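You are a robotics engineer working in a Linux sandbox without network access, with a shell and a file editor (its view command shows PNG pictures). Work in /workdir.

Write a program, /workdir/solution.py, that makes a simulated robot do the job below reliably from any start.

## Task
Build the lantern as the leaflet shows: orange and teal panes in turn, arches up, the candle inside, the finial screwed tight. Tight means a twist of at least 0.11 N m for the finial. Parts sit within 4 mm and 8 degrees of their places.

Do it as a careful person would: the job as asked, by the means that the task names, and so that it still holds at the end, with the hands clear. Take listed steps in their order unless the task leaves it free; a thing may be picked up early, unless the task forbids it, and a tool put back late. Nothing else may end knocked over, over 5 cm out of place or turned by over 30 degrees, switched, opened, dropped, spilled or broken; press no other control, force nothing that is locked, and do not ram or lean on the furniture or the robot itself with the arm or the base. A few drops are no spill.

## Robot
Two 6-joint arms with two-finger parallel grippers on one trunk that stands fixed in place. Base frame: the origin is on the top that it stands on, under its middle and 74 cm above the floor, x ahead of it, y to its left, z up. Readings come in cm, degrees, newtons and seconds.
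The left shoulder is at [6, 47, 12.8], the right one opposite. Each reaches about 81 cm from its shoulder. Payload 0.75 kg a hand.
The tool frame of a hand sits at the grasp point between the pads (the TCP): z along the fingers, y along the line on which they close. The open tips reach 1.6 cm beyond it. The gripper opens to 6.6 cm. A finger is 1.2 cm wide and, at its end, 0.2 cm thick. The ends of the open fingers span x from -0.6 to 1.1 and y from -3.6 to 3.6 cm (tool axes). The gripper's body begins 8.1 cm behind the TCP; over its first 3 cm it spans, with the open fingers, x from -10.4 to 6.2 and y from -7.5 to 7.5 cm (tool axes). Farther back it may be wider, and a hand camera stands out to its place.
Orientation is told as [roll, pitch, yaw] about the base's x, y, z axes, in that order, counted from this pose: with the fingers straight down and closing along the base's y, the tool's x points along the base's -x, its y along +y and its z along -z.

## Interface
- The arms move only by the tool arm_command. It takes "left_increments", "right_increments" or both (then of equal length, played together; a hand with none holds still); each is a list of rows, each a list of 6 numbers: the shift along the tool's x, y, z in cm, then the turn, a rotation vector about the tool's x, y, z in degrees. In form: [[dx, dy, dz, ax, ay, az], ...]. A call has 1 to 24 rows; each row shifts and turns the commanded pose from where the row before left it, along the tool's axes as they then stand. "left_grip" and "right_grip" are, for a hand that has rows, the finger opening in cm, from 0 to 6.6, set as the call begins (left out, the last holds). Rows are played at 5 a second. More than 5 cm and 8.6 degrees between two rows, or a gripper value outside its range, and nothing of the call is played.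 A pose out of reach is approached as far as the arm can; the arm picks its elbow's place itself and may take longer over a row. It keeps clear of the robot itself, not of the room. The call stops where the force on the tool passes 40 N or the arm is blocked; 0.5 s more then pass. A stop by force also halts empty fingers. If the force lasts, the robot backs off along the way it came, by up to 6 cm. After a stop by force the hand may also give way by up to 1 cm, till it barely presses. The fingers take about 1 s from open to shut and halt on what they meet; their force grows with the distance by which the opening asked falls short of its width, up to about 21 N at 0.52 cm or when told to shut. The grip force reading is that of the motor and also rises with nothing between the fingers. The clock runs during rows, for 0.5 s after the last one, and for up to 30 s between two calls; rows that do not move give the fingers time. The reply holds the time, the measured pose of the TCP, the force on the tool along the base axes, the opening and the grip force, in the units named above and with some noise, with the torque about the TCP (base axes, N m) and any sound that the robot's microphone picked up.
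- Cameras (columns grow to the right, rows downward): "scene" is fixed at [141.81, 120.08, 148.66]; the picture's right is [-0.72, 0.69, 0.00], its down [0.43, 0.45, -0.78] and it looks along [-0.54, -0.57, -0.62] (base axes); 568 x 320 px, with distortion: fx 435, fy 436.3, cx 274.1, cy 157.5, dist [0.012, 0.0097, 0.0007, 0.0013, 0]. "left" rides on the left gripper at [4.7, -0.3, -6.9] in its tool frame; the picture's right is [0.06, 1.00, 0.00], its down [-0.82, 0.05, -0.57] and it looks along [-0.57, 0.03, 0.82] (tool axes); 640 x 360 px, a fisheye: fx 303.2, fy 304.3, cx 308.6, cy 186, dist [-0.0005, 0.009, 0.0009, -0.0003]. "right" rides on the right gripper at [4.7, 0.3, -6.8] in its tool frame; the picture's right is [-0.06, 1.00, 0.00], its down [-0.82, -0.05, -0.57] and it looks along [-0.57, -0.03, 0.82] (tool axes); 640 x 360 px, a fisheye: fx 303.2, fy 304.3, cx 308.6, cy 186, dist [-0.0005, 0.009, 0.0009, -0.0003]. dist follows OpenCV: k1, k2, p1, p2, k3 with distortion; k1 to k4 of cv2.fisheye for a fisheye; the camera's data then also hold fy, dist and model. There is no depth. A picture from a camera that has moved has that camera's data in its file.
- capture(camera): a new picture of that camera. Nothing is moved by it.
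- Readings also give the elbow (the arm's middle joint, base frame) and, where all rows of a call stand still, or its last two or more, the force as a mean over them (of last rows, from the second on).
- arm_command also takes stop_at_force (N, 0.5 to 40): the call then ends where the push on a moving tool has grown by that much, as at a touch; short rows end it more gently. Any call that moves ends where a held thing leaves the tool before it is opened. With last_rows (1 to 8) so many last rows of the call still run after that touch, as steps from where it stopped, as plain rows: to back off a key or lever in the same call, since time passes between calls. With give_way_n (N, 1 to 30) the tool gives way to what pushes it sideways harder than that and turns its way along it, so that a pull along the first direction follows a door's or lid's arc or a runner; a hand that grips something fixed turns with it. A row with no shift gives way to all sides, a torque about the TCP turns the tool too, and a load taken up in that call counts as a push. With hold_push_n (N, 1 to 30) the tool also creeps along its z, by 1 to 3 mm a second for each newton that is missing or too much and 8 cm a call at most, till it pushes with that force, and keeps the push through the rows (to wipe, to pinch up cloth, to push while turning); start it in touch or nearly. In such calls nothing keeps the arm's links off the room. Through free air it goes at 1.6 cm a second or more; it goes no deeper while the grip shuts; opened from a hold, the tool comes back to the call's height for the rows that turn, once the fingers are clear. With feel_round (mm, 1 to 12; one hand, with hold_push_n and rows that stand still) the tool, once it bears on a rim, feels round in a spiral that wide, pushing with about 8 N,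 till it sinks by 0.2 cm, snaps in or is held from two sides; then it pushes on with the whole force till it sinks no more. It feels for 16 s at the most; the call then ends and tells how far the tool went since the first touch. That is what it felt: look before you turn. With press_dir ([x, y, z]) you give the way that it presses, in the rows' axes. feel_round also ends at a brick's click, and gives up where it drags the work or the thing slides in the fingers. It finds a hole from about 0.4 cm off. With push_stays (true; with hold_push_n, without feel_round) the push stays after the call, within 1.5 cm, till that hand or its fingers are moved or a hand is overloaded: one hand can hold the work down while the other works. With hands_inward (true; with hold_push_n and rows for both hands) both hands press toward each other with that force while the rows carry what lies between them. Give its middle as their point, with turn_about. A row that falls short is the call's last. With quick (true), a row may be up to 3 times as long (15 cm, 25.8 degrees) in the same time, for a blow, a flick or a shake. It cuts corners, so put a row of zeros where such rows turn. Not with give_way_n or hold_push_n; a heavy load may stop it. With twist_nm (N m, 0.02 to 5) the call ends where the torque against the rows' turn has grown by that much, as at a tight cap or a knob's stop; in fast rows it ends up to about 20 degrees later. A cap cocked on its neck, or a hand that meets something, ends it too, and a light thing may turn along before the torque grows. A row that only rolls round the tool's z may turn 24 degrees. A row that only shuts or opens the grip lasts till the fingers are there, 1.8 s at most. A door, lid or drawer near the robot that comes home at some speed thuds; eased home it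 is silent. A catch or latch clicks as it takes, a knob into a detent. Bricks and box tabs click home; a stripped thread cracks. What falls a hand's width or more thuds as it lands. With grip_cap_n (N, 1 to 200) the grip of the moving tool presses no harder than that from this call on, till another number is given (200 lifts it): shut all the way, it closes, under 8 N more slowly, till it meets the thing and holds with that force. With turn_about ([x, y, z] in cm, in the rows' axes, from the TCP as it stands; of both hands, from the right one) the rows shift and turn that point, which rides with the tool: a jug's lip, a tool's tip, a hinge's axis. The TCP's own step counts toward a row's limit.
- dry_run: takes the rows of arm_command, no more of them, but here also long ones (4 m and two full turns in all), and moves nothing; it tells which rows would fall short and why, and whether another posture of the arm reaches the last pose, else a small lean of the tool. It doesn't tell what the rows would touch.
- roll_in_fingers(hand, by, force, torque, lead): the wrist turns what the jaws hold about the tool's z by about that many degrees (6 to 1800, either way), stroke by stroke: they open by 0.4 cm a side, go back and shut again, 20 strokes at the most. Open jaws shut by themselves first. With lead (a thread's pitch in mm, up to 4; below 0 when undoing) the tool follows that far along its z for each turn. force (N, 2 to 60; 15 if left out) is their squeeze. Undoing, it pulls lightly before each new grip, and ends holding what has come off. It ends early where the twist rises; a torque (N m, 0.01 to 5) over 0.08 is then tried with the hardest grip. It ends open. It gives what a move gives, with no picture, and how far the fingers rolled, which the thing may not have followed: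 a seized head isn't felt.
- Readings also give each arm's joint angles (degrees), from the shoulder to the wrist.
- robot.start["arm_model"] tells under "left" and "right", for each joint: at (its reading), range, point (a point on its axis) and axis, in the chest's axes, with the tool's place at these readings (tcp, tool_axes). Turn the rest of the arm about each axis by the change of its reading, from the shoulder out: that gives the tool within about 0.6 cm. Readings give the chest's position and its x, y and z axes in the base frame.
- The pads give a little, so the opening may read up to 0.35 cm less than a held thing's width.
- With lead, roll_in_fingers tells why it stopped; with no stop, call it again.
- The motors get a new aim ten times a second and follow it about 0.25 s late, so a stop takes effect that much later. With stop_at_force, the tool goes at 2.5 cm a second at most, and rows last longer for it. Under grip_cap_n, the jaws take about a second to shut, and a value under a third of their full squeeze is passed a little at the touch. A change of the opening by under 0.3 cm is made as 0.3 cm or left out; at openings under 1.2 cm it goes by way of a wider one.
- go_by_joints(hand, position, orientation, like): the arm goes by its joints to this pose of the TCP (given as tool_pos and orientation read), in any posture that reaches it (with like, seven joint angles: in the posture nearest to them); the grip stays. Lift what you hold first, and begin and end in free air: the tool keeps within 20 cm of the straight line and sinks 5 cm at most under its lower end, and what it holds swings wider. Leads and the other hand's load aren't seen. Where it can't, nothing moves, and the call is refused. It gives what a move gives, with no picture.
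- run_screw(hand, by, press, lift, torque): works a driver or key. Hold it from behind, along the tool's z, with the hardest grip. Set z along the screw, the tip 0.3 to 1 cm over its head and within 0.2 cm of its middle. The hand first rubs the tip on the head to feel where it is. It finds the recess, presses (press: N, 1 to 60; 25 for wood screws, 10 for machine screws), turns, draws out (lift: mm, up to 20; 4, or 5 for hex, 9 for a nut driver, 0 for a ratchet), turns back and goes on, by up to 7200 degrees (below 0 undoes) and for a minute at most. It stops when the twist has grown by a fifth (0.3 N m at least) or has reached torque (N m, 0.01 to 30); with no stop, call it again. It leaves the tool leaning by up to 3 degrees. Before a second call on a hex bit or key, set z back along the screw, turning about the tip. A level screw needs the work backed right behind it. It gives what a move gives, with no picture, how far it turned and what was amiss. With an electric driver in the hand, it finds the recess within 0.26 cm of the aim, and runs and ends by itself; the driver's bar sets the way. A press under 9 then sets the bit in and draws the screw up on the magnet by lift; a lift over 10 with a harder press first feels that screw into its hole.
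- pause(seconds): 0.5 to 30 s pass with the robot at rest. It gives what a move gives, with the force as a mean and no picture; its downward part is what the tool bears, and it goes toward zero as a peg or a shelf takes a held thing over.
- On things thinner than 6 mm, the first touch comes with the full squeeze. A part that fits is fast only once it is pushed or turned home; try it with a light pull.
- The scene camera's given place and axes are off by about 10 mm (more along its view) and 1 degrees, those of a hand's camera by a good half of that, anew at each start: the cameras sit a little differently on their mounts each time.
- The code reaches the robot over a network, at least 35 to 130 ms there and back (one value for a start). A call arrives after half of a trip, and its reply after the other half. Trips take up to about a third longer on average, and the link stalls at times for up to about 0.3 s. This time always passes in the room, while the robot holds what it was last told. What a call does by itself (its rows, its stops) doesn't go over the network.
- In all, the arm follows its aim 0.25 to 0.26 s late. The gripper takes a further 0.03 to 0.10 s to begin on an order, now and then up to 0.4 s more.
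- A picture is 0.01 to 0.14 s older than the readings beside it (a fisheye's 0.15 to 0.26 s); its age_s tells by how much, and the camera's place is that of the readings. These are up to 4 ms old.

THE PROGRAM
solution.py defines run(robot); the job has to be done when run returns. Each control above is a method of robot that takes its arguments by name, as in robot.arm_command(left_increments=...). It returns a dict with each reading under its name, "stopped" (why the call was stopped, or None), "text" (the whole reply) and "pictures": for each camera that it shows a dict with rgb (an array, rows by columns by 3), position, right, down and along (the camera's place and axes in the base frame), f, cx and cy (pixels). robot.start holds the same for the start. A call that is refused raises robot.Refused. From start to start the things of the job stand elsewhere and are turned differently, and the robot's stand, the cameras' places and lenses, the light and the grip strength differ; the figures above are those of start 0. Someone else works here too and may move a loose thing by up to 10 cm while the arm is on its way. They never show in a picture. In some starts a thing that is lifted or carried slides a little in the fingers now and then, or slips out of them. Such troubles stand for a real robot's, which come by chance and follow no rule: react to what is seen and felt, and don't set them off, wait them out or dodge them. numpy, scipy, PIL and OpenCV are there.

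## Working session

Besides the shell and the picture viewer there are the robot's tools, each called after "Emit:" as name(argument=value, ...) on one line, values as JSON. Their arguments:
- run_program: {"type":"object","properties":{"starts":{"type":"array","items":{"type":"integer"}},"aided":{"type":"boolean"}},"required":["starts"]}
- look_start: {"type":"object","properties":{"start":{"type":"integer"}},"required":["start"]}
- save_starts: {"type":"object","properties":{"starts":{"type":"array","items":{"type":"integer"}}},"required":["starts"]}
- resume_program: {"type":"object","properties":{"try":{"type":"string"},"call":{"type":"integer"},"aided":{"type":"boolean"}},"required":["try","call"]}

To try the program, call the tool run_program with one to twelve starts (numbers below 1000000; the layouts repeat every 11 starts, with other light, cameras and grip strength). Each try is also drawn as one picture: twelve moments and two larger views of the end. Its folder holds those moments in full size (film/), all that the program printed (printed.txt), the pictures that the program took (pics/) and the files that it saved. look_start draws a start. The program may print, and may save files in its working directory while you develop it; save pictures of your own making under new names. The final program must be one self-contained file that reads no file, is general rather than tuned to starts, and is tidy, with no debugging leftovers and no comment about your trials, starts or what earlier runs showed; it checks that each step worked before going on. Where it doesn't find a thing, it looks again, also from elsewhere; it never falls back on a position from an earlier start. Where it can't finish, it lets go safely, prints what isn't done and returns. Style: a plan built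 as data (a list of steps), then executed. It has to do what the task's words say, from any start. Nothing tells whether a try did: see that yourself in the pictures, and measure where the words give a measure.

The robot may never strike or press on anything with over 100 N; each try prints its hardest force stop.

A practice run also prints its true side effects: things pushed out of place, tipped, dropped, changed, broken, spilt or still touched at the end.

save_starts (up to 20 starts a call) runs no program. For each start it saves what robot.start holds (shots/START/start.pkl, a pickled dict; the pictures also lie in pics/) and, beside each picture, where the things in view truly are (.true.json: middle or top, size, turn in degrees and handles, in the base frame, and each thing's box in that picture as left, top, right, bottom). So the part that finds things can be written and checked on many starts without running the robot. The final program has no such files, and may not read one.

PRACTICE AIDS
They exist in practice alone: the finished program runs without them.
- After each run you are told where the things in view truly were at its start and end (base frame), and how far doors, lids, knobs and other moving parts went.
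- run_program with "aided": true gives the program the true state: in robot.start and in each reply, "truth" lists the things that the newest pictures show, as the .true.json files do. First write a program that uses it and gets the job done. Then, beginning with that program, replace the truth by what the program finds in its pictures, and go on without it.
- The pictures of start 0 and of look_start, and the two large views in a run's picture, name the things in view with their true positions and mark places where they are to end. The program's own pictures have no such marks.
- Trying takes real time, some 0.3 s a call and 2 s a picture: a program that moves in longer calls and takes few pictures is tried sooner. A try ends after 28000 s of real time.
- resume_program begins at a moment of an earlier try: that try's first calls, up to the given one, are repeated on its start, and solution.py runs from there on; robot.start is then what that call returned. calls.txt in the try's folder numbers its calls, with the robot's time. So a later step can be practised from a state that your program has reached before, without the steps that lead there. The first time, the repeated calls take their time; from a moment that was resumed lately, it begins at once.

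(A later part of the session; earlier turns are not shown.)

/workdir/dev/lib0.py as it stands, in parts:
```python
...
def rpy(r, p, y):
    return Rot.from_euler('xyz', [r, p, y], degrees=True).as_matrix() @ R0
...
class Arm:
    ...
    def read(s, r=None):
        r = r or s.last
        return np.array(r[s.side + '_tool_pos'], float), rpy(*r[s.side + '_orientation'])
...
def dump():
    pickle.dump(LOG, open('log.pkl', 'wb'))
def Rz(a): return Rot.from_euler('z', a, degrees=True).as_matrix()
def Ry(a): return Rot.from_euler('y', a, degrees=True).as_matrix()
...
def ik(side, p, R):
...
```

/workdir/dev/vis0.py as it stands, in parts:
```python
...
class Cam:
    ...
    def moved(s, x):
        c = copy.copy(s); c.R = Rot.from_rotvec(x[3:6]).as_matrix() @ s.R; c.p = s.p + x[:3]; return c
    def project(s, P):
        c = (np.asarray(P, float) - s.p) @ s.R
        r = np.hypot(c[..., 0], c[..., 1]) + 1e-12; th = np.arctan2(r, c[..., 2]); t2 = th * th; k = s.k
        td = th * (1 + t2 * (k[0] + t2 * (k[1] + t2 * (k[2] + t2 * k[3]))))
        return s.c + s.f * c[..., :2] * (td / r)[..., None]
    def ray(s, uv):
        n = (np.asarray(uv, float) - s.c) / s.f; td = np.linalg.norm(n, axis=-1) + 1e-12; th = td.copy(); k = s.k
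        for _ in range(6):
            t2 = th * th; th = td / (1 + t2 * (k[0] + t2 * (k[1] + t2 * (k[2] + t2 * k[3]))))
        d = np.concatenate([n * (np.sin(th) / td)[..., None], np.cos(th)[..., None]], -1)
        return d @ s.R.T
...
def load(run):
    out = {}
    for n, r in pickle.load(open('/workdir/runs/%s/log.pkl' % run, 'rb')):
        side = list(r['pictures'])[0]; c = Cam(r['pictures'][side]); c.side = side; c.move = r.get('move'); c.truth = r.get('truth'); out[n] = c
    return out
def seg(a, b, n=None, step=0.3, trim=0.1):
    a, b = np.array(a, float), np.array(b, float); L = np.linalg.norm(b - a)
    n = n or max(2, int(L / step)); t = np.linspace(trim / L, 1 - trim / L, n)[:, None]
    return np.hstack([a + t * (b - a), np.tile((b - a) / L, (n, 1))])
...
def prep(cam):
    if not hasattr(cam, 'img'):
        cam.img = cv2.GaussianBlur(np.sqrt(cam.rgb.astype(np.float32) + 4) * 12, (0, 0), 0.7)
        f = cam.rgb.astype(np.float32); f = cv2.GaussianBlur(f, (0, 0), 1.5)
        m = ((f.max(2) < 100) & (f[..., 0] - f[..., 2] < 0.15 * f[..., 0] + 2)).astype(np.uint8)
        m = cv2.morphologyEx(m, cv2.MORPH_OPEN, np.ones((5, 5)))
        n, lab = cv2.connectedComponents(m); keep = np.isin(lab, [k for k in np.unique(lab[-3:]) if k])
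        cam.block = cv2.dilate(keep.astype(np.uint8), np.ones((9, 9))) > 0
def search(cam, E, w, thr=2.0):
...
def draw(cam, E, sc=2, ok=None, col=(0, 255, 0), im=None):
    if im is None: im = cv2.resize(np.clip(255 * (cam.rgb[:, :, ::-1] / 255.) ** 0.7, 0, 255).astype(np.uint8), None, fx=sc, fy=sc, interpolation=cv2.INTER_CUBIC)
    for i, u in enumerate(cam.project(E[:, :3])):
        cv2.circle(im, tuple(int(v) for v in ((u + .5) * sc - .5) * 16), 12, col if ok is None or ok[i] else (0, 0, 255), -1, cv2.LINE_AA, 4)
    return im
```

View /workdir/tmp/m.png

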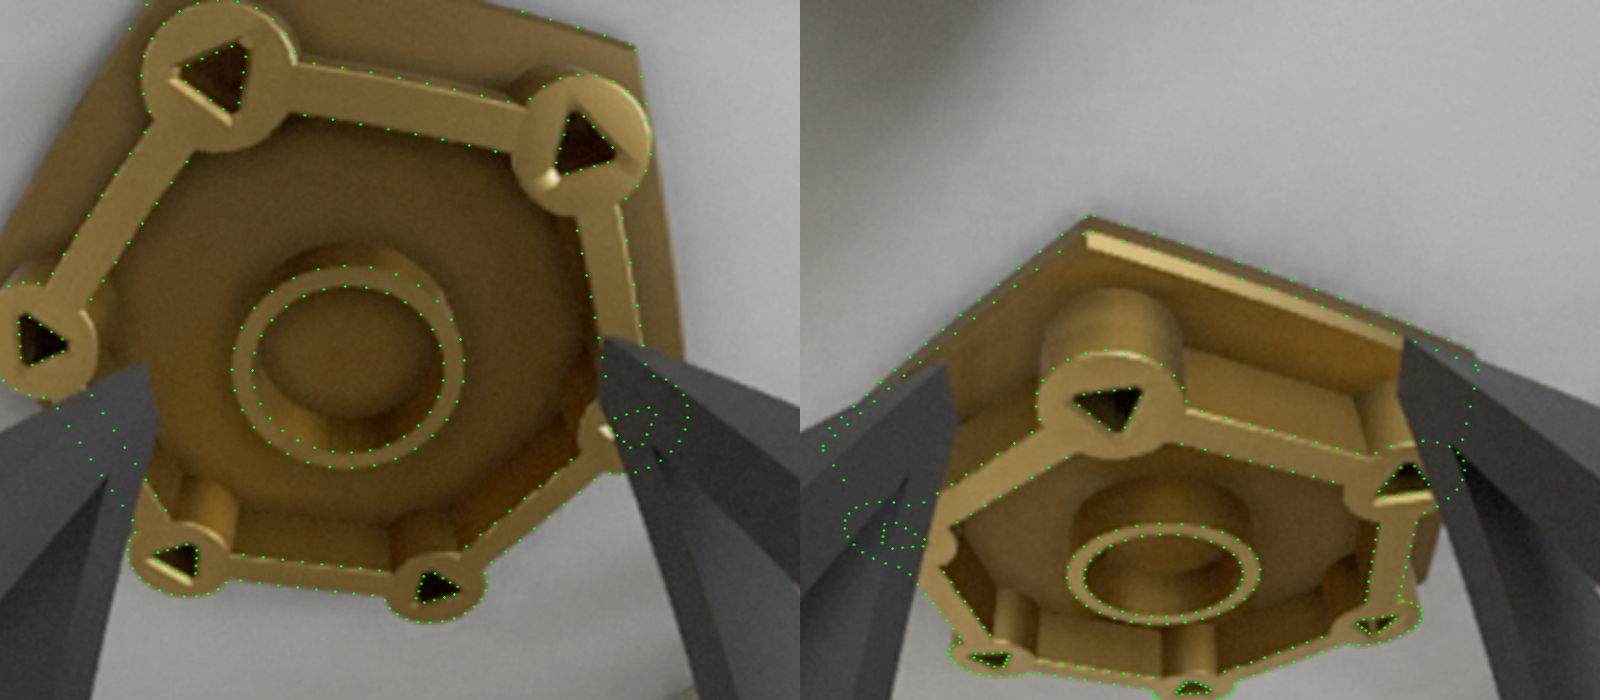

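```bash
cd /workdir; cat >> dev/vis0.py <<'EOF'
def fk(side, q):
    sg = 1 if side == 'right' else -1
    R = Rz(sg * q[0]) @ Ry(q[1]); p = np.array([6, -47.0 * sg, 12.8]) + R @ [5.96, 0, 30]
    R = R @ Ry(q[2]); p = p + R @ [0, 0, 30.0]
    R = R @ Rz(sg * q[3]) @ Ry(q[4]) @ Rz(sg * q[5])
    return p + 19.97 * R[:, 2], R
EOF
cat > tmp/t.py <<'EOF'
exec(open('dev/vis0.py').read())
D=load('005_start4');C=pickle.load(open('tmp/basecams.pkl','rb'))
np.set_printoptions(suppress=True,precision=2,linewidth=150)
for side in ['right','left']:
    names=[n for n in C if D[n].side==side]
    dat=[]
    for n in names:
        m=D[n].move;q=np.delete(m[side+'_joint angles'],2);p,R=fk(side,q)
        Rm=R.T@D[n].R;pm=R.T@(D[n].p-p);dat.append((q,pm,Rm,*C[n]))
    print(np.mean([d[1] for d in dat],0),np.std([d[1] for d in dat],0))
    def res(x):
        out=[]
        for q,pm,Rm,pt,Rt in dat:
            p,R=fk(side,q+x[:6]);pc=p+R@(pm+x[6:9]);Rc=R@Rot.from_rotvec(np.radians(x[9:12])).as_matrix()@Rm
            out.append(np.r_[(pt-pc)*10,Rot.from_matrix(Rt@Rc.T).as_rotvec(degrees=True)*4])
        return np.r_[np.ravel(out),x[:6]/2,x[6:9]/.4,x[9:]/.5]
    r=least_squares(res,np.zeros(12));print(side,r.x)
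    print(r.fun[:-12].reshape(-1,6)/[1,1,1,4,4,4])
EOF
python3 tmp/t.py
```

```text
[ 4.71  0.29 -6.92] [0.03 0.02 0.02]
right [ 0.05 -0.66  1.1   1.44 -2.05 -1.6   0.77 -0.17 -0.49 -0.2   0.2  -0.07]
[[-0.13 -0.21 -0.59 -0.02 -0.07 -0.02]
 [-0.91 -0.81 -0.61  0.11 -0.1   0.1 ]
 [ 1.28 -1.43 -0.25  0.26  0.16 -0.04]
 [-0.44  0.06 -1.22 -0.14  0.03 -0.06]
 [ 0.15 -0.44 -0.5   0.16 -0.01 -0.03]
 [-0.53  0.31  0.4   0.02  0.11  0.01]
 [-0.52  0.51  0.18 -0.14 -0.04 -0.2 ]
 [ 0.19 -0.54 -0.27  0.18 -0.   -0.09]
 [-1.95  0.38  0.86 -0.06 -0.33 -0.05]
 [ 0.79  0.15  0.51  0.17 -0.07 -0.15]
 [ 0.14  0.42  0.14 -0.28 -0.08  0.02]
 [-0.9  -0.65  0.61  0.07 -0.08  0.05]
 [-0.57 -0.48 -1.46 -0.18  0.26 -0.15]
 [ 1.99 -0.16  1.36  0.09 -0.21  0.29]]
[ 4.66 -0.29 -6.78] [0.03 0.05 0.02]
left [-0.83 -0.31  0.96  2.   -0.34 -0.42 -0.19  0.14  0.53 -0.18 -0.59  0.01]
[[ 0.14  0.13 -0.52 -0.05 -0.04 -0.01]
 [-0.85 -0.32 -0.35  0.2  -0.16  0.04]
 [ 0.11 -0.45 -0.22  0.06 -0.01  0.01]
 [ 0.5   0.61  0.55 -0.07  0.19 -0.11]
 [ 0.23 -0.46 -0.42 -0.07 -0.    0.03]
 [ 0.6   0.07  0.41 -0.01  0.2  -0.03]
 [-0.17 -0.3  -0.04  0.07 -0.03  0.07]
 [-0.68  1.13  0.3  -0.22 -0.13 -0.01]]
```

```bash
cd /workdir
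cat > dev/e4.py <<'EOF'
def run(robot):
    R = Arm(robot, 'right')
    out = []
    def go(tag, p, Rm=None, still=0):
        Rm = R.R if Rm is None else Rm
        rows = R.rows(p, Rm) + [[0.0] * 6] * still
        send(tag, rows, p, Rm)
    def send(tag, rows, p, Rm, **kw):
        r = robot.arm_command(right_increments=rows, **kw); R.last = r; R.p, R.R = np.array(p, float), Rm
        out.append((tag, R.p, Rm, r))
    for c in [[18, 0, 16], [20, -22, 14]]:
        c = np.array(c, float); Rm = rpy(0, 0, 60)
        go('far', c + [0, 0, 4], Rm, 2); go('in', c, Rm)
        for i in range(2): go('wait', c, still=4)
        for ax in range(3):
            e = np.eye(3)[ax]
            for k in [1, 2, 3, 4, 5, 6, 5, 4, 3, 2, 1, 0, -1, -2, -3, -4, -2, 0]:
                go('ax%d' % ax, c + e * k * 0.15, still=1)
        for rep in range(3):
            go('off', c + np.random.randn(3) * 1.5, still=1)
            rows = []; P = R.p.copy()
            for k, a in enumerate([1, -0.9, 0.8, -0.7, 0.6, -0.5, 0.4, -0.3, 0.2, -0.1, 0]):
                t = c + a * np.array([0.4, 0.3, 1.0]); rows += [list(map(float, Rm.T @ (t - P))) + [0, 0, 0], [0.0] * 6]; P = t
            send('dither', rows, c, Rm)
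    pickle.dump(out, open('log.pkl', 'wb'))
EOF
cat dev/lib0.py dev/e4.py > solution.py
```

```text
(no output)
```

Emit:
run_program(starts=[4])

```text
start 4: the program crashed; ended at 152 s after 126 calls; force stops 0; side effects: none; picture: runs/006_start4/film.png
truly, at the start (base frame, cm): lantern base middle [19.5, 3.9, 1.3], turned -113.0 degrees; lantern post middle [6.3, 30.7, 7.1], turned -7.0 degrees; orange pane middle [2.7, -10.3, 5.9], turned -7.0 degrees; lantern post middle [5.6, 25.7, 7.1], turned -7.0 degrees; orange pane middle [2.2, -13.9, 5.9], turned -7.0 degrees; lantern post middle [5.0, 20.8, 7.1], turned -7.0 degrees; orange pane middle [1.8, -17.4, 5.9], turned -7.0 degrees; lantern post middle [11.3, 30.1, 7.1], turned -7.0 degrees; teal pane middle [1.3, -21.0, 5.9], turned -7.0 degrees; lantern post middle [10.6, 25.1, 7.1], turned -7.0 degrees; teal pane middle [0.8, -24.6, 5.9], turned -7.0 degrees; lantern post middle [10.0, 20.1, 7.1], turned -7.0 degrees; teal pane middle [0.4, -28.2, 5.9], turned -7.0 degrees; battery candle middle [19.7, 26.3, 3.9], turned -114.0 degrees; lantern roof middle [21.1, -26.4, 4.1], turned -100.0 degrees; finial middle [30.4, 29.3, 1.9], turned -112.0 degrees
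truly, at the end (base frame, cm): lantern base middle [19.5, 3.9, 1.3], turned -113.0 degrees; lantern post middle [6.3, 30.7, 7.1], turned -7.0 degrees; orange pane middle [2.7, -10.3, 5.9], turned -7.0 degrees; lantern post middle [5.6, 25.7, 7.1], turned -7.0 degrees; orange pane middle [2.2, -13.9, 5.9], turned -7.0 degrees; lantern post middle [5.0, 20.8, 7.1], turned -7.0 degrees; orange pane middle [1.8, -17.4, 5.9], turned -7.0 degrees; lantern post middle [11.3, 30.1, 7.1], turned -7.0 degrees; teal pane middle [1.3, -21.0, 5.9], turned -7.0 degrees; lantern post middle [10.6, 25.1, 7.1], turned -7.0 degrees; teal pane middle [0.8, -24.6, 5.9], turned -7.0 degrees; lantern post middle [10.0, 20.1, 7.1], turned -7.0 degrees; teal pane middle [0.4, -28.2, 5.9], turned -7.0 degrees; battery candle middle [19.7, 26.3, 3.9], turned -114.0 degrees; lantern roof middle [21.1, -26.4, 4.1], turned -100.0 degrees; finial middle [30.4, 29.3, 1.9], turned -112.0 degrees
Traceback (most recent call last):
  File "solution.py", line 99, in run
    send('dither', rows, c, Rm)
    ~~~~^^^^^^^^^^^^^^^^^^^^^^^
  File "solution.py", line 84, in send
    r = robot.arm_command(right_increments=rows, **kw); R.last = r; R.p, R.R = np.array(p, float), Rm
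Refused: row 1 steps farther than a row can; nothing moved
```

```bash
cd /workdir; cat > tmp/t.py <<'EOF'
exec(open('dev/vis0.py').read())
import glob
np.set_printoptions(suppress=True,precision=2,linewidth=170,floatmode='fixed',sign=' ')
L=pickle.load(open(sorted(glob.glob('runs/*/log.pkl'))[-1],'rb'))
for tag,p,R,r in L[:64]:
    q=ik('right',p,R)[0];qm=np.delete(r['right_joint angles'],2)
    print(tag,p,np.array(r['right_tool_pos'])-p,qm-q,r['right_wrist_force'])
EOF
python3 tmp/t.py
```

```text
Traceback (most recent call last):
  File "/workdir/tmp/t.py", line 5, in <module>
    for tag,p,R,r in L[:64]:
        ^^^^^^^^^
ValueError: not enough values to unpack (expected 4, got 2)
```

```bash
cd /workdir; sed -i 's/np.random.randn(3) \* 1.5/np.random.uniform(-1.2, 1.2, 3)/' dev/e4.py; cat dev/lib0.py dev/e4.py > solution.py
```

```text
(no output)
```

Emit:
run_program(starts=[4])

```text
start 4: the program ran to its end; ended at 163 s after 128 calls; force stops 0; side effects: none; picture: runs/007_start4/film.png
truly, at the start (base frame, cm): lantern base middle [19.5, 3.9, 1.3], turned -113.0 degrees; lantern post middle [6.3, 30.7, 7.1], turned -7.0 degrees; orange pane middle [2.7, -10.3, 5.9], turned -7.0 degrees; lantern post middle [5.6, 25.7, 7.1], turned -7.0 degrees; orange pane middle [2.2, -13.9, 5.9], turned -7.0 degrees; lantern post middle [5.0, 20.8, 7.1], turned -7.0 degrees; orange pane middle [1.8, -17.4, 5.9], turned -7.0 degrees; lantern post middle [11.3, 30.1, 7.1], turned -7.0 degrees; teal pane middle [1.3, -21.0, 5.9], turned -7.0 degrees; lantern post middle [10.6, 25.1, 7.1], turned -7.0 degrees; teal pane middle [0.8, -24.6, 5.9], turned -7.0 degrees; lantern post middle [10.0, 20.1, 7.1], turned -7.0 degrees; teal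 pane middle [0.4, -28.2, 5.9], turned -7.0 degrees; battery candle middle [19.7, 26.3, 3.9], turned -114.0 degrees; lantern roof middle [21.1, -26.4, 4.1], turned -100.0 degrees; finial middle [30.4, 29.3, 1.9], turned -112.0 degrees
truly, at the end (base frame, cm): lantern base middle [19.5, 3.9, 1.3], turned -113.0 degrees; lantern post middle [6.3, 30.7, 7.1], turned -7.0 degrees; orange pane middle [2.7, -10.3, 5.9], turned -7.0 degrees; lantern post middle [5.6, 25.7, 7.1], turned -7.0 degrees; orange pane middle [2.2, -13.9, 5.9], turned -7.0 degrees; lantern post middle [5.0, 20.8, 7.1], turned -7.0 degrees; orange pane middle [1.8, -17.4, 5.9], turned -7.0 degrees; lantern post middle [11.3, 30.1, 7.1], turned -7.0 degrees; teal pane middle [1.3, -21.0, 5.9], turned -7.0 degrees; lantern post middle [10.6, 25.1, 7.1], turned -7.0 degrees; teal pane middle [0.8, -24.6, 5.9], turned -7.0 degrees; lantern post middle [10.0, 20.1, 7.1], turned -7.0 degrees; teal pane middle [0.4, -28.2, 5.9], turned -7.0 degrees; battery candle middle [19.7, 26.3, 3.9], turned -114.0 degrees; lantern roof middle [21.1, -26.4, 4.1], turned -100.0 degrees; finial middle [30.4, 29.3, 1.9], turned -112.0 degrees
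```

```bash
cd /workdir; python3 tmp/t.py | sed 's/  */ /g'
```

```text
far [ 18.00 0.00 20.00] [ 0.06 0.02 -0.74] [ 0.02 0.66 0.44 -0.30 -0.30 0.12] [4.1, 18.6, 4.1]
in [ 18.00 0.00 16.00] [ 0.02 -0.07 -0.66] [ 0.02 0.55 0.43 -0.30 -0.18 0.12] [3.9, 15.9, 2.1]
wait [ 18.00 0.00 16.00] [ 0.01 -0.07 -0.71] [ 0.12 0.45 0.63 -0.30 -0.38 0.12] [2.7, 14.3, 1.3]
wait [ 18.00 0.00 16.00] [ 0.01 -0.08 -0.69] [ 0.12 0.45 0.63 -0.30 -0.38 0.12] [2.9, 12.7, 1.5]
ax0 [ 18.15 0.00 16.00] [-0.14 -0.08 -0.68] [ 0.19 0.36 0.77 -0.30 -0.43 0.19] [2.7, 11.1, -0.3]
ax0 [ 18.30 0.00 16.00] [-0.18 -0.12 -0.66] [ 0.27 0.18 0.91 -0.30 -0.48 0.17] [-0.4, -1.8, -4.7]
ax0 [ 18.45 0.00 16.00] [-0.21 -0.10 -0.61] [ 0.34 0.09 0.95 -0.30 -0.54 0.24] [-0.8, -2.0, -5.8]
ax0 [ 18.60 0.00 16.00] [-0.21 -0.15 -0.58] [ 0.31 -0.00 1.09 -0.30 -0.59 0.21] [-1.8, -4.1, -4.4]
ax0 [ 18.75 0.00 16.00] [-0.20 -0.15 -0.54] [ 0.28 -0.09 1.14 -0.30 -0.65 0.28] [-1.2, -4.1, -4.9]
ax0 [ 18.90 0.00 16.00] [-0.10 -0.19 -0.49] [ 0.15 -0.18 1.19 -0.30 -0.71 0.15] [-1.9, -4.3, -4.2]
ax0 [ 18.75 0.00 16.00] [ 0.06 -0.19 -0.46] [-0.02 -0.09 1.04 -0.30 -0.65 -0.02] [0.0, -0.5, -3.3]
ax0 [ 18.60 0.00 16.00] [ 0.15 -0.17 -0.44] [-0.09 -0.00 0.89 -0.30 -0.59 -0.19] [0.1, -3.6, -3.7]
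ax0 [ 18.45 0.00 16.00] [ 0.16 -0.13 -0.41] [-0.16 0.09 0.65 -0.20 -0.54 -0.16] [1.2, 2.0, -2.2]
ax0 [ 18.30 0.00 16.00] [ 0.15 -0.08 -0.39] [-0.13 0.18 0.61 -0.20 -0.48 -0.13] [1.2, 3.3, -0.5]
ax0 [ 18.15 0.00 16.00] [ 0.13 -0.03 -0.41] [-0.11 0.16 0.47 -0.20 -0.43 -0.21] [1.1, 4.0, -0.4]
ax0 [ 18.00 0.00 16.00] [ 0.10 -0.01 -0.38] [ 0.02 0.25 0.33 -0.20 -0.38 -0.18] [1.4, 3.8, -1.5]
ax0 [ 17.85 0.00 16.00] [ 0.06 0.06 -0.36] [ 0.05 0.33 0.19 -0.20 -0.32 -0.15] [2.0, 6.4, 1.3]
ax0 [ 17.70 0.00 16.00] [ 0.17 0.02 -0.41] [-0.12 0.41 0.16 -0.20 -0.27 -0.22] [3.6, 11.4, 3.4]
ax0 [ 17.55 0.00 16.00] [ 0.12 0.06 -0.39] [ 0.01 0.50 0.03 -0.20 -0.22 -0.19] [2.2, 5.1, -0.7]
ax0 [ 17.40 0.00 16.00] [ 0.23 0.06 -0.37] [-0.17 0.48 -0.10 -0.20 -0.17 -0.17] [2.2, 10.8, 2.4]
ax0 [ 17.70 0.00 16.00] [-0.08 0.06 -0.37] [ 0.18 0.31 0.16 -0.20 -0.27 0.18] [1.5, 6.7, 0.4]
ax0 [ 18.00 0.00 16.00] [-0.15 0.01 -0.38] [ 0.32 0.15 0.43 -0.20 -0.38 0.22] [-0.6, 0.2, -1.3]
ax1 [ 18.00 0.15 16.00] [-0.15 -0.13 -0.36] [ 0.28 -0.19 0.97 -0.20 -0.58 0.08] [-0.7, -5.5, -3.4]
ax1 [ 18.00 0.30 16.00] [-0.12 -0.18 -0.13] [ 0.14 -0.52 1.12 -0.20 -0.69 0.04] [-2.3, -7.2, -4.4]
ax1 [ 18.00 0.45 16.00] [-0.06 -0.15 0.22] [ 0.09 -0.86 0.87 -0.20 -0.61 -0.01] [-3.3, -12.3, -4.1]
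ax1 [ 18.00 0.60 16.00] [-0.01 -0.13 0.23] [ 0.05 -0.80 0.82 -0.20 -0.62 -0.05] [-3.6, -12.6, -5.2]
ax1 [ 18.00 0.75 16.00] [ 0.02 -0.10 0.20] [ 0.11 -0.75 0.79 -0.20 -0.64 -0.09] [-3.9, -12.9, -4.4]
ax1 [ 18.00 0.90 16.00] [ 0.05 -0.08 0.17] [ 0.06 -0.59 0.66 -0.20 -0.57 -0.04] [-3.3, -13.5, -4.5]
ax1 [ 18.00 0.75 16.00] [ 0.03 0.04 0.13] [ 0.11 -0.25 0.19 -0.20 -0.34 -0.09] [1.2, 5.0, 3.0]
ax1 [ 18.00 0.60 16.00] [ 0.02 0.14 0.02] [ 0.15 0.10 -0.28 -0.20 -0.12 -0.05] [2.0, 7.2, 3.4]
ax1 [ 18.00 0.45 16.00] [-0.01 0.11 -0.31] [ 0.19 0.44 -0.13 -0.20 -0.11 -0.01] [2.2, 11.1, 3.0]
ax1 [ 18.00 0.30 16.00] [-0.06 0.09 -0.67] [ 0.14 0.78 0.12 -0.20 -0.19 0.04] [3.8, 15.0, 2.7]
ax1 [ 18.00 0.15 16.00] [-0.07 0.11 -0.79] [ 0.18 0.91 -0.03 -0.20 -0.08 0.08] [4.0, 17.8, 2.2]
ax1 [ 18.00 0.00 16.00] [-0.11 0.11 -0.79] [ 0.22 0.95 0.03 -0.20 -0.08 0.12] [3.1, 17.6, 2.6]
ax1 [18.00 -0.15 16.00] [-0.09 0.10 -0.78] [ 0.17 0.88 -0.01 -0.20 -0.07 0.07] [4.1, 16.8, 2.0]
ax1 [18.00 -0.30 16.00] [-0.09 0.10 -0.76] [ 0.21 0.91 0.06 -0.20 -0.07 0.11] [5.0, 17.1, 1.8]
ax1 [18.00 -0.45 16.00] [-0.13 0.09 -0.73] [ 0.26 0.83 -0.06 -0.20 -0.07 0.16] [4.5, 16.4, 2.6]
ax1 [18.00 -0.60 16.00] [-0.12 0.11 -0.70] [ 0.30 0.86 -0.08 -0.20 0.02 0.10] [3.4, 16.3, 1.8]
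ax1 [18.00 -0.30 16.00] [-0.06 -0.02 -0.40] [ 0.21 0.21 0.46 -0.20 -0.27 0.01] [-0.7, -3.2, -3.4]
ax1 [ 18.00 0.00 16.00] [-0.03 -0.16 -0.06] [ 0.12 -0.45 0.83 -0.20 -0.48 -0.08] [-2.7, -9.5, -3.9]
ax2 [ 18.00 0.00 16.15] [-0.01 -0.11 0.00] [ 0.12 -0.44 0.70 -0.20 -0.46 -0.08] [-2.2, -9.6, -4.1]
ax2 [ 18.00 0.00 16.30] [ 0.00 -0.11 -0.04] [ 0.12 -0.43 0.66 -0.20 -0.54 -0.08] [-2.9, -9.9, -4.3]
ax2 [ 18.00 0.00 16.45] [ 0.02 -0.08 -0.07] [ 0.12 -0.32 0.74 -0.20 -0.52 -0.08] [-3.0, -10.0, -4.5]
ax2 [ 18.00 0.00 16.60] [-0.01 -0.05 -0.06] [ 0.02 -0.31 0.71 -0.20 -0.50 -0.08] [-2.2, -10.7, -4.3]
ax2 [ 18.00 0.00 16.75] [ 0.01 -0.08 0.05] [ 0.02 -0.31 0.39 -0.20 -0.28 -0.08] [-3.0, -10.0, -4.9]
ax2 [ 18.00 0.00 16.90] [ 0.00 -0.10 -0.09] [ 0.02 -0.30 0.67 -0.20 -0.46 -0.08] [-1.8, -4.6, -3.5]
ax2 [ 18.00 0.00 16.75] [ 0.00 -0.10 0.07] [ 0.12 -0.31 0.39 -0.20 -0.18 -0.08] [-0.3, -3.2, -1.1]
ax2 [ 18.00 0.00 16.60] [ 0.02 -0.03 0.21] [ 0.12 -0.31 0.11 -0.20 -0.10 -0.08] [0.4, 3.9, 2.6]
ax2 [ 18.00 0.00 16.45] [ 0.02 -0.04 0.23] [ 0.12 -0.32 0.04 -0.20 -0.12 -0.08] [0.9, 5.9, 4.3]
ax2 [ 18.00 0.00 16.30] [ 0.00 0.02 0.28] [ 0.12 -0.33 0.06 -0.20 -0.14 -0.08] [0.8, 5.0, 4.2]
ax2 [ 18.00 0.00 16.15] [ 0.04 0.01 0.31] [ 0.12 -0.34 -0.00 -0.20 -0.16 -0.08] [1.0, 3.5, 3.2]
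ax2 [ 18.00 0.00 16.00] [ 0.02 -0.01 0.30] [ 0.12 -0.35 0.03 -0.20 -0.08 -0.08] [0.9, 3.7, 3.9]
ax2 [ 18.00 0.00 15.85] [-0.02 -0.03 0.32] [ 0.12 -0.37 0.06 -0.20 -0.10 -0.08] [1.2, 5.0, 3.3]
ax2 [ 18.00 0.00 15.70] [ 0.01 -0.02 0.27] [ 0.12 -0.38 0.10 -0.20 -0.12 -0.08] [1.7, 5.2, 3.6]
ax2 [ 18.00 0.00 15.55] [ 0.00 0.03 0.41] [ 0.12 -0.40 -0.16 -0.20 -0.05 -0.08] [0.2, 2.4, 4.7]
ax2 [ 18.00 0.00 15.40] [ 0.01 0.10 0.50] [ 0.12 -0.42 -0.31 -0.20 0.03 -0.08] [0.3, 1.4, 3.9]
ax2 [ 18.00 0.00 15.70] [ 0.00 0.02 0.16] [ 0.12 -0.38 0.30 -0.20 -0.42 -0.08] [-1.9, -6.8, -2.0]
ax2 [ 18.00 0.00 16.00] [ 0.00 -0.09 -0.05] [ 0.12 -0.35 0.63 -0.20 -0.48 -0.08] [-2.2, -8.7, -4.1]
off [17.44 -0.52 16.23] [ 0.13 -0.06 -0.73] [-0.07 0.72 0.30 -0.20 -0.12 -0.17] [5.0, 16.5, 1.5]
dither [ 18.00 0.00 16.00] [ 0.03 -0.08 -0.25] [ 0.02 -0.05 0.53 -0.20 -0.38 -0.08] [1.9, 7.3, 1.4]
off [18.53 -0.83 16.41] [-0.09 -0.02 -0.77] [ 0.18 0.61 0.50 -0.20 -0.30 0.18] [3.6, 16.3, 1.6]
dither [ 18.00 0.00 16.00] [-0.05 -0.06 -0.10] [ 0.12 -0.15 0.53 -0.20 -0.38 0.02] [-1.3, 0.2, -0.5]
off [ 16.95 0.16 15.02] [ 0.10 0.00 0.18] [-0.03 -0.17 -0.08 -0.20 -0.05 -0.13] [1.3, 6.6, 3.6]
dither [ 18.00 0.00 16.00] [-0.05 -0.05 -0.23] [ 0.12 0.05 0.43 -0.20 -0.28 0.02] [-2.2, -5.9, -4.4]
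```

```bash
cd /workdir
cd runs/005_start4; python3 - <<'EOF'
import cv2,numpy as np
ims=[cv2.imread('v_%s.png'%n)[100:] for n in ['lf0','g50','g30','g0']]
ims=[cv2.resize((255*(i/255.)**0.55).astype(np.uint8),None,fx=1.25,fy=1.25) for i in ims]
cv2.imwrite('../../tmp/m.png',np.vstack([np.hstack(ims[:2]),np.hstack(ims[2:])]))
EOF
```

```text
(no output)
```

View /workdir/tmp/m.png

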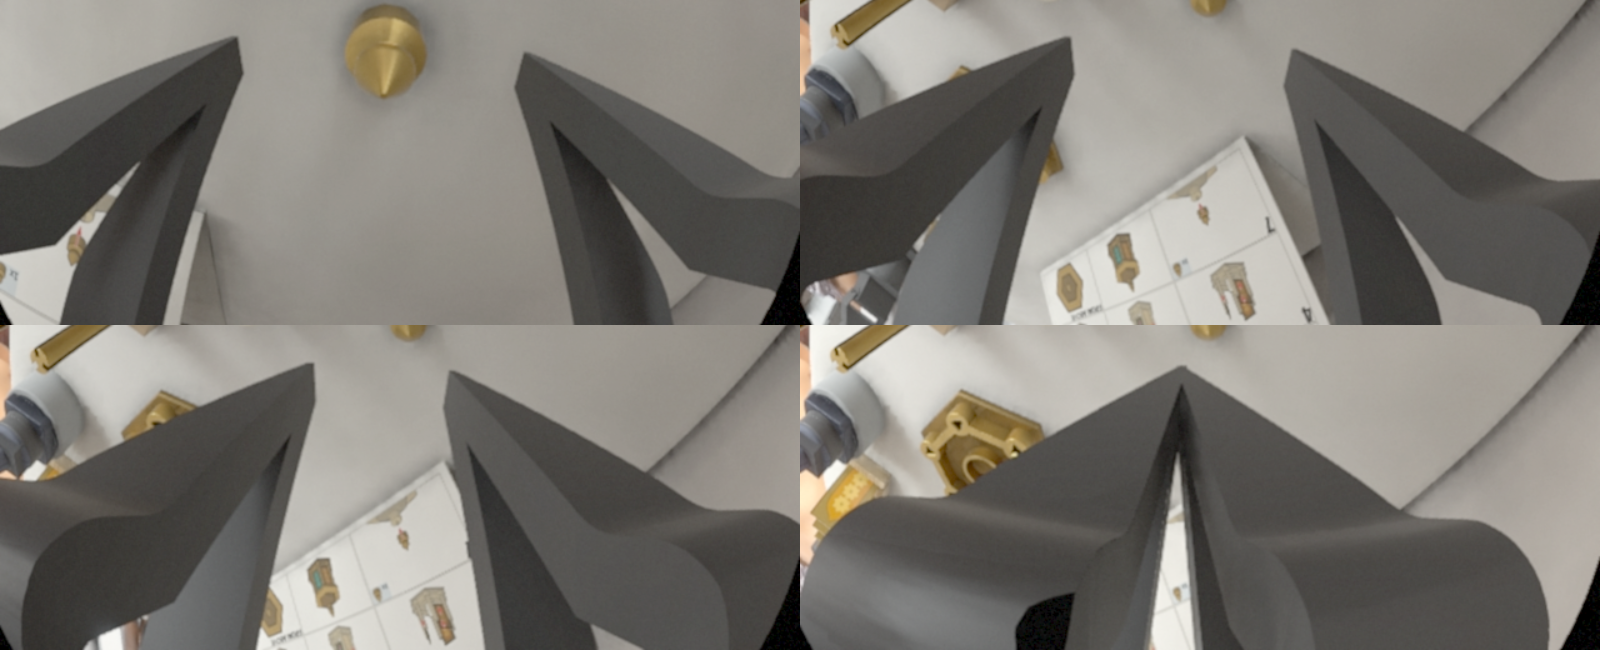

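```bash
cd /workdir; cat > dev/fitfinger.py <<'EOF'
exec(open('dev/vis0.py').read())
np.set_printoptions(suppress=True,precision=3,linewidth=150)
D=load('005_start4')
S={'lf0':6.6,'g50':5.0,'g30':3.0,'g18':1.8,'lc1':6.6}
def toolcam(c):
    m=c.move;R=rpy(*m[c.side+'_orientation']);p=np.array(m[c.side+'_tool_pos']);t=copy.copy(c);t.R=R.T@c.R;t.p=R.T@(c.p-p);t.block=np.zeros((360,640),bool);prep(t);t.block=np.zeros((360,640),bool);return t
C={n:toolcam(D[n]) for n in S}
print(C['lf0'].p,C['lf0'].R.T)
# hand-picked corners
pts={'lf0':[(190,129.5),(194,158),(419,142),(412,170)],'g30':[(251,130.5),(252,160),(360,136),(355,166)]}
for k in range(4):
    A=np.zeros((3,3));b=np.zeros(3)
    for n in pts:
        d=C[n].ray(pts[n][k]);M=np.eye(3)-np.outer(d,d);A+=M;b+=M@(C[n].p-[0,(-1 if k<2 else 1)*S[n]/2,0])
    print(np.linalg.solve(A,b))
def model(x,w):
    E=[]
    for sg in (-1,1):
        o=np.array([0,w/2,0]);f=np.array([1,sg,1])
        A=np.array([x[0],x[1],1.6]);B=np.array([-x[0],x[1],1.6]);A2=np.array([x[0],x[1]+x[2],1.6])
        E+=[seg((A+o)*f,(B+o)*f,6,trim=0.2),seg((A2+o)*f,(A2+o+[x[3],x[4],-3])*f,12,trim=0.25),seg((B+o)*f,(B+o+[x[5],x[6],-3])*f,12,trim=0.25)]
    return np.vstack(E)
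# initial edge points picked by hand
ini={'lf0':([(0,203),(35,190),(100,163)],[(165,270),(150,320)]),'g30':([(30,220),(130,178)],[(222,280),(205,350)])}
x=np.r_[0.6,0,0.15,0.9,1.2,-0.2,0.2,0,0,0,0,0,0]
def r0(x):
    out=[]
    for n in pts:
        c=C[n].moved(x[7:]);w=S[n]/2+x[1]
        out+=list((c.project([[x[0],-w,1.6],[-x[0],-w,1.6],[x[0],w,1.6],[-x[0],w,1.6]])-pts[n]).ravel())
        E=model(x,S[n])
        for e,qs in ((E[6],ini[n][0]),(E[18],ini[n][1])):
            nn=np.cross(e[:3]-c.p,e[3:]);nn/=np.linalg.norm(nn);out+=list(300*c.ray(qs)@nn)
    return np.r_[out,x[10:]*100,(x[2]-.15)*30]
x=least_squares(r0,x).x;print(x)
for w in [6,4,3,2,2]:
    obs={n:search(C[n].moved(x[7:]),model(x,S[n]),w) for n in S}
    def res(x):
        out=[]
        for n in S:
            q,nn,ok,_=obs[n];out.append(np.einsum('ij,ij->i',C[n].moved(x[7:]).project(model(x,S[n])[ok,:3])-q[ok],nn[ok]))
        return np.r_[np.concatenate(out),x[10:]*30,(x[2]-.15)*3]
    r=least_squares(res,x,loss='soft_l1',f_scale=0.5);x=r.x
print(x,np.median(np.abs(r.fun)))
cv2.imwrite('tmp/m.png',np.hstack([draw(C[n].moved(x[7:]),model(x,S[n]),2)[220:620,200:1000] for n in ['lf0','g18']]))
EOF
python3 dev/fitfinger.py
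```

```text
[ 4.691 -0.364 -6.79 ] [[ 0.06   0.998  0.   ]
 [-0.817  0.049 -0.575]
 [-0.574  0.034  0.818]]
[ 1.181 -0.194  0.635]
[ 0.252 -0.199  0.64 ]
[ 1.035 -0.165  0.937]
[ 0.106 -0.195  0.834]
[ 0.472  0.005  0.125  0.459  1.749 -2.278  0.639 -0.624  0.184  0.828 -0.003 -0.    -0.002]
[ 0.58  -0.014 -0.311  0.874  1.524 -0.666  0.259  0.064  0.117  1.371 -0.01  -0.115 -0.01 ] 0.4134474262071316
```

View /workdir/tmp/m.png

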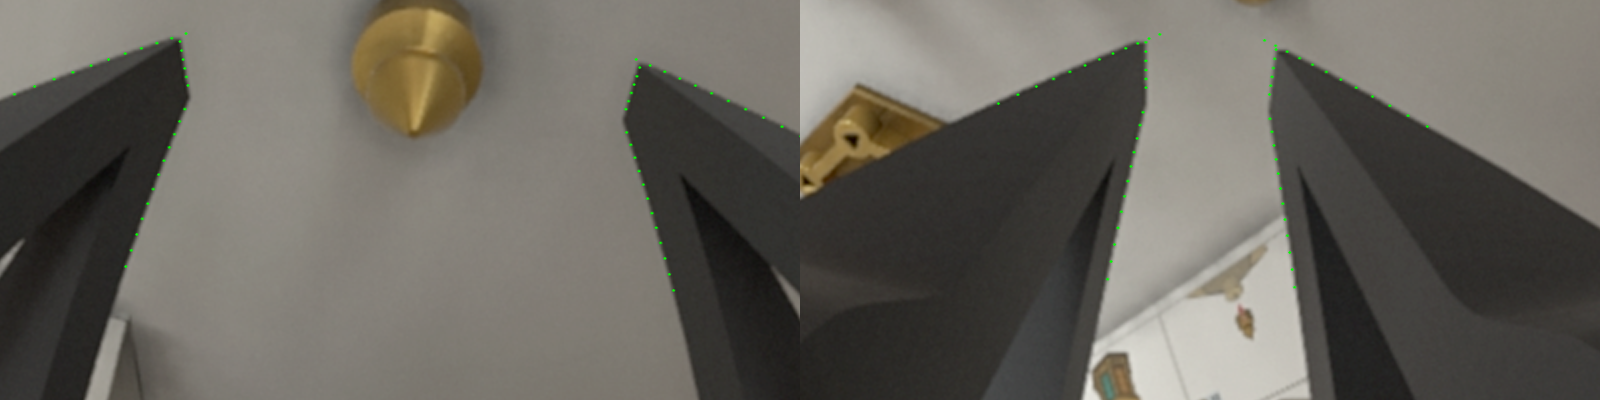

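```bash
cd /workdir; cat > tmp/t.py <<'EOF'
exec(open('dev/vis0.py').read())
np.set_printoptions(suppress=True,precision=3,linewidth=150)
D=load('005_start4')
def toolcam(c,m,side):
    R=rpy(*m[side+'_orientation']);p=np.array(m[side+'_tool_pos']);t=copy.copy(c);t.R=R.T@c.R;t.p=R.T@(c.p-p);prep(t);t.block=np.zeros((360,640),bool);return t
def lines(c,w):
    g=cv2.GaussianBlur(c.rgb.astype(np.float32).mean(2),(0,0),0.8)
    out=[]
    m=(g<88).astype(np.uint8);m=cv2.morphologyEx(m,cv2.MORPH_OPEN,np.ones((3,3)))
    for sg in (-1,1):
        u=c.project([0.8,sg*(w/2-.1),0.8]);x0,y0=u.astype(int)
        sub=m[y0-25:y0+25,x0-25:x0+25];ys,xs=np.nonzero(sub);i=np.argmin(ys+sg*0.8*xs);A=np.array([xs[i]+x0-25,ys[i]+y0-25.])
        res=[]
        for (a,b) in ([A+[sg*6,3],A+[sg*70,sg*0+36]],[A+[0,5],A+[-sg*2,23]],[A+[-sg*1,36],A+[sg*12,100]]):
            for ww in (14,5,2,2):
                uv=a+np.linspace(0,1,20)[:,None]*(b-a);P=c.p+c.ray(uv)*10;T=np.gradient(P,axis=0)
                q,n,ok,_=search(c,np.hstack([P,T]),ww,4)
                l=cv2.fitLine(q[ok].astype(np.float32),cv2.DIST_L1,0,.01,.01).ravel()
                a=l[2:]+l[:2]*((a-l[2:])@l[:2]);b=l[2:]+l[:2]*((b-l[2:])@l[:2])
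            r=c.ray(q[ok]);nn=np.linalg.svd(r)[2][-1];res.append(nn)
        dA=np.cross(res[0],res[1]);dB=np.cross(res[1],res[2]);dA*=np.sign(dA[2])/np.linalg.norm(dA);dB*=np.sign(dB[2])/np.linalg.norm(dB)
        out.append((dA,dB,res))
    return out
S={'lf0':6.6,'lc1':6.6,'g50':5.0,'g30':3.0,'g18':1.8}
O={}
for n in S:
    c=toolcam(D[n],D[n].move,'left');c.p=np.array([4.68,-.3,-6.8]);c.R=toolcam(D['lf0'],D['lf0'].move,'left').R;O[n]=lines(c,S[n]);print(n,D[n].move['left_gripper_width'],[c.project(c.p+O[n][s][k]) for s in (0,1) for k in (0,1)])
for s in (0,1):
    for k in (0,1):
        A=np.zeros((3,3));b=np.zeros(3)
        for n in S:
            d=O[n][s][k];M=np.eye(3)-np.outer(d,d);A+=M;b+=M@(c.p-[0,(2*s-1)*S[n]/2,0])
        print(s,k,np.linalg.solve(A,b))
    for e in range(3):
        v=np.linalg.svd(np.array([O[n][s][2][e] for n in S]))[2][-1];print('  dir',e,v*np.sign(-v[2]))
EOF
python3 tmp/t.py
```

```text
lf0 6.6 [array([189.125, 125.978]), array([194.134, 158.539]), array([419.082, 139.892]), array([411.053, 169.854])]
lc1 6.6 [array([189.391, 127.304]), array([194.243, 158.349]), array([419.07 , 139.861]), array([411.095, 169.854])]
g50 5.0 [array([215.763, 127.562]), array([219.168, 158.753]), array([393.286, 137.36 ]), array([386.478, 168.147])]
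g30 3.0 [array([250.419, 128.121]), array([252.23 , 160.462]), array([359.08 , 134.262]), array([354.056, 165.609])]
g18 1.8 [array([272.24 , 128.447]), array([272.514, 161.246]), array([337.707, 132.22 ]), array([333.917, 165.558])]
0 0 [ 1.222 -0.191  0.75 ]
0 1 [ 0.181 -0.182  0.763]
  dir 0 [ 0.445  0.416 -0.793]
  dir 1 [ 1.    -0.01  -0.006]
  dir 2 [-0.358 -0.093 -0.929]
1 0 [ 1.194 -0.193  0.766]
1 1 [ 0.153 -0.19   0.778]
  dir 0 [ 0.182  0.382 -0.906]
  dir 1 [ 1.    -0.005 -0.018]
  dir 2 [-0.345  0.095 -0.934]
```

```bash
cd /workdir
cat > tmp/t.py <<'EOF'
exec(open('dev/vis0.py').read())
np.set_printoptions(suppress=True,precision=2,linewidth=170,floatmode='fixed',sign=' ')
L=pickle.load(open('runs/007_start4/log.pkl','rb'))
E=[];T=[]
for tag,p,R,r in L:
    q=ik('right',p,R)[0];qm=ik('right',r['right_tool_pos'],rpy(*r['right_orientation']))[0]
    p0,R0_=fk('right',qm);J=[]
    for j in range(6):
        p1,R1=fk('right',qm+np.eye(6)[j]*.01);J.append(np.r_[(p1-p0)/100,Rot.from_matrix(R1@R0_.T).as_rotvec()]/np.radians(.01))
    T.append(np.array(J)@np.r_[r['right_wrist_force'],r['right_torque']]);E.append(qm-q)
E=np.array(E);T=np.array(T)
for sl in (slice(0,64),slice(64,128)):
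  for j in range(6):
    a=np.polyfit(E[sl,j],T[sl,j],1);print(j,'Nm/deg, zero at',a[0].round(2),(-a[1]/a[0]).round(2),'res',np.std(T[sl,j]-np.polyval(a,E[sl,j])).round(2),'err range',np.percentile(E[sl,j],[3,97]),'tau range',np.percentile(T[sl,j],[3,97]))
import matplotlib; matplotlib.use('Agg'); import matplotlib.pyplot as plt
f,ax=plt.subplots(4,1,figsize=(13,7),sharex=True)
Qc=np.array([ik('right',p,R)[0] for _,p,R,_ in L])
for k,j in enumerate([0,1,2,4]):
    o=np.r_[np.full(64,Qc[1,j]),np.full(64,Qc[65,j])]
    ax[k].plot(Qc[:,j]-o,'.-');ax[k].plot(Qc[:,j]+E[:,j]-o,'.-');ax[k].set_ylim(-2.5,2.5);ax[k].grid()
plt.tight_layout();plt.savefig('tmp/m.png')
EOF
python3 tmp/t.py
```

```text
0 Nm/deg, zero at 0.77 0.03 res 0.22 err range [-0.11  0.31] tau range [-0.40  0.46]
1 Nm/deg, zero at -0.54 0.54 res 1.09 err range [-0.69  0.88] tau range [-1.53  2.00]
2 Nm/deg, zero at 4.54 0.55 res 1.96 err range [-0.08  1.12] tau range [-4.23  3.78]
3 Nm/deg, zero at 0.0 -0.42 res 0.1 err range [-0.32 -0.19] tau range [-0.18  0.14]
4 Nm/deg, zero at -4.68 -0.49 res 1.4 err range [-0.69 -0.03] tau range [-3.20  2.32]
5 Nm/deg, zero at 0.1 -0.04 res 0.02 err range [-0.17  0.26] tau range [-0.04  0.04]
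0 Nm/deg, zero at 0.64 -0.07 res 0.16 err range [-0.42  0.15] tau range [-0.41  0.24]
1 Nm/deg, zero at 0.21 -1.15 res 0.51 err range [-1.15  0.08] tau range [-0.84  0.98]
2 Nm/deg, zero at 5.2 0.57 res 0.72 err range [ 0.08  1.05] tau range [-2.82  2.66]
3 Nm/deg, zero at -1.4 0.06 res 0.12 err range [ 0.09  0.12] tau range [-0.27  0.16]
4 Nm/deg, zero at 0.26 -0.1 res 1.02 err range [-0.87 -0.18] tau range [-1.90  1.45]
5 Nm/deg, zero at 0.08 -0.12 res 0.02 err range [-0.49  0.03] tau range [-0.06  0.04]Traceback (most recent call last):
  File "/workdir/tmp/t.py", line 15, in <module>
    import matplotlib; matplotlib.use('Agg'); import matplotlib.pyplot as plt
    ^^^^^^^^^^^^^^^^^
ModuleNotFoundError: No module named 'matplotlib'
```

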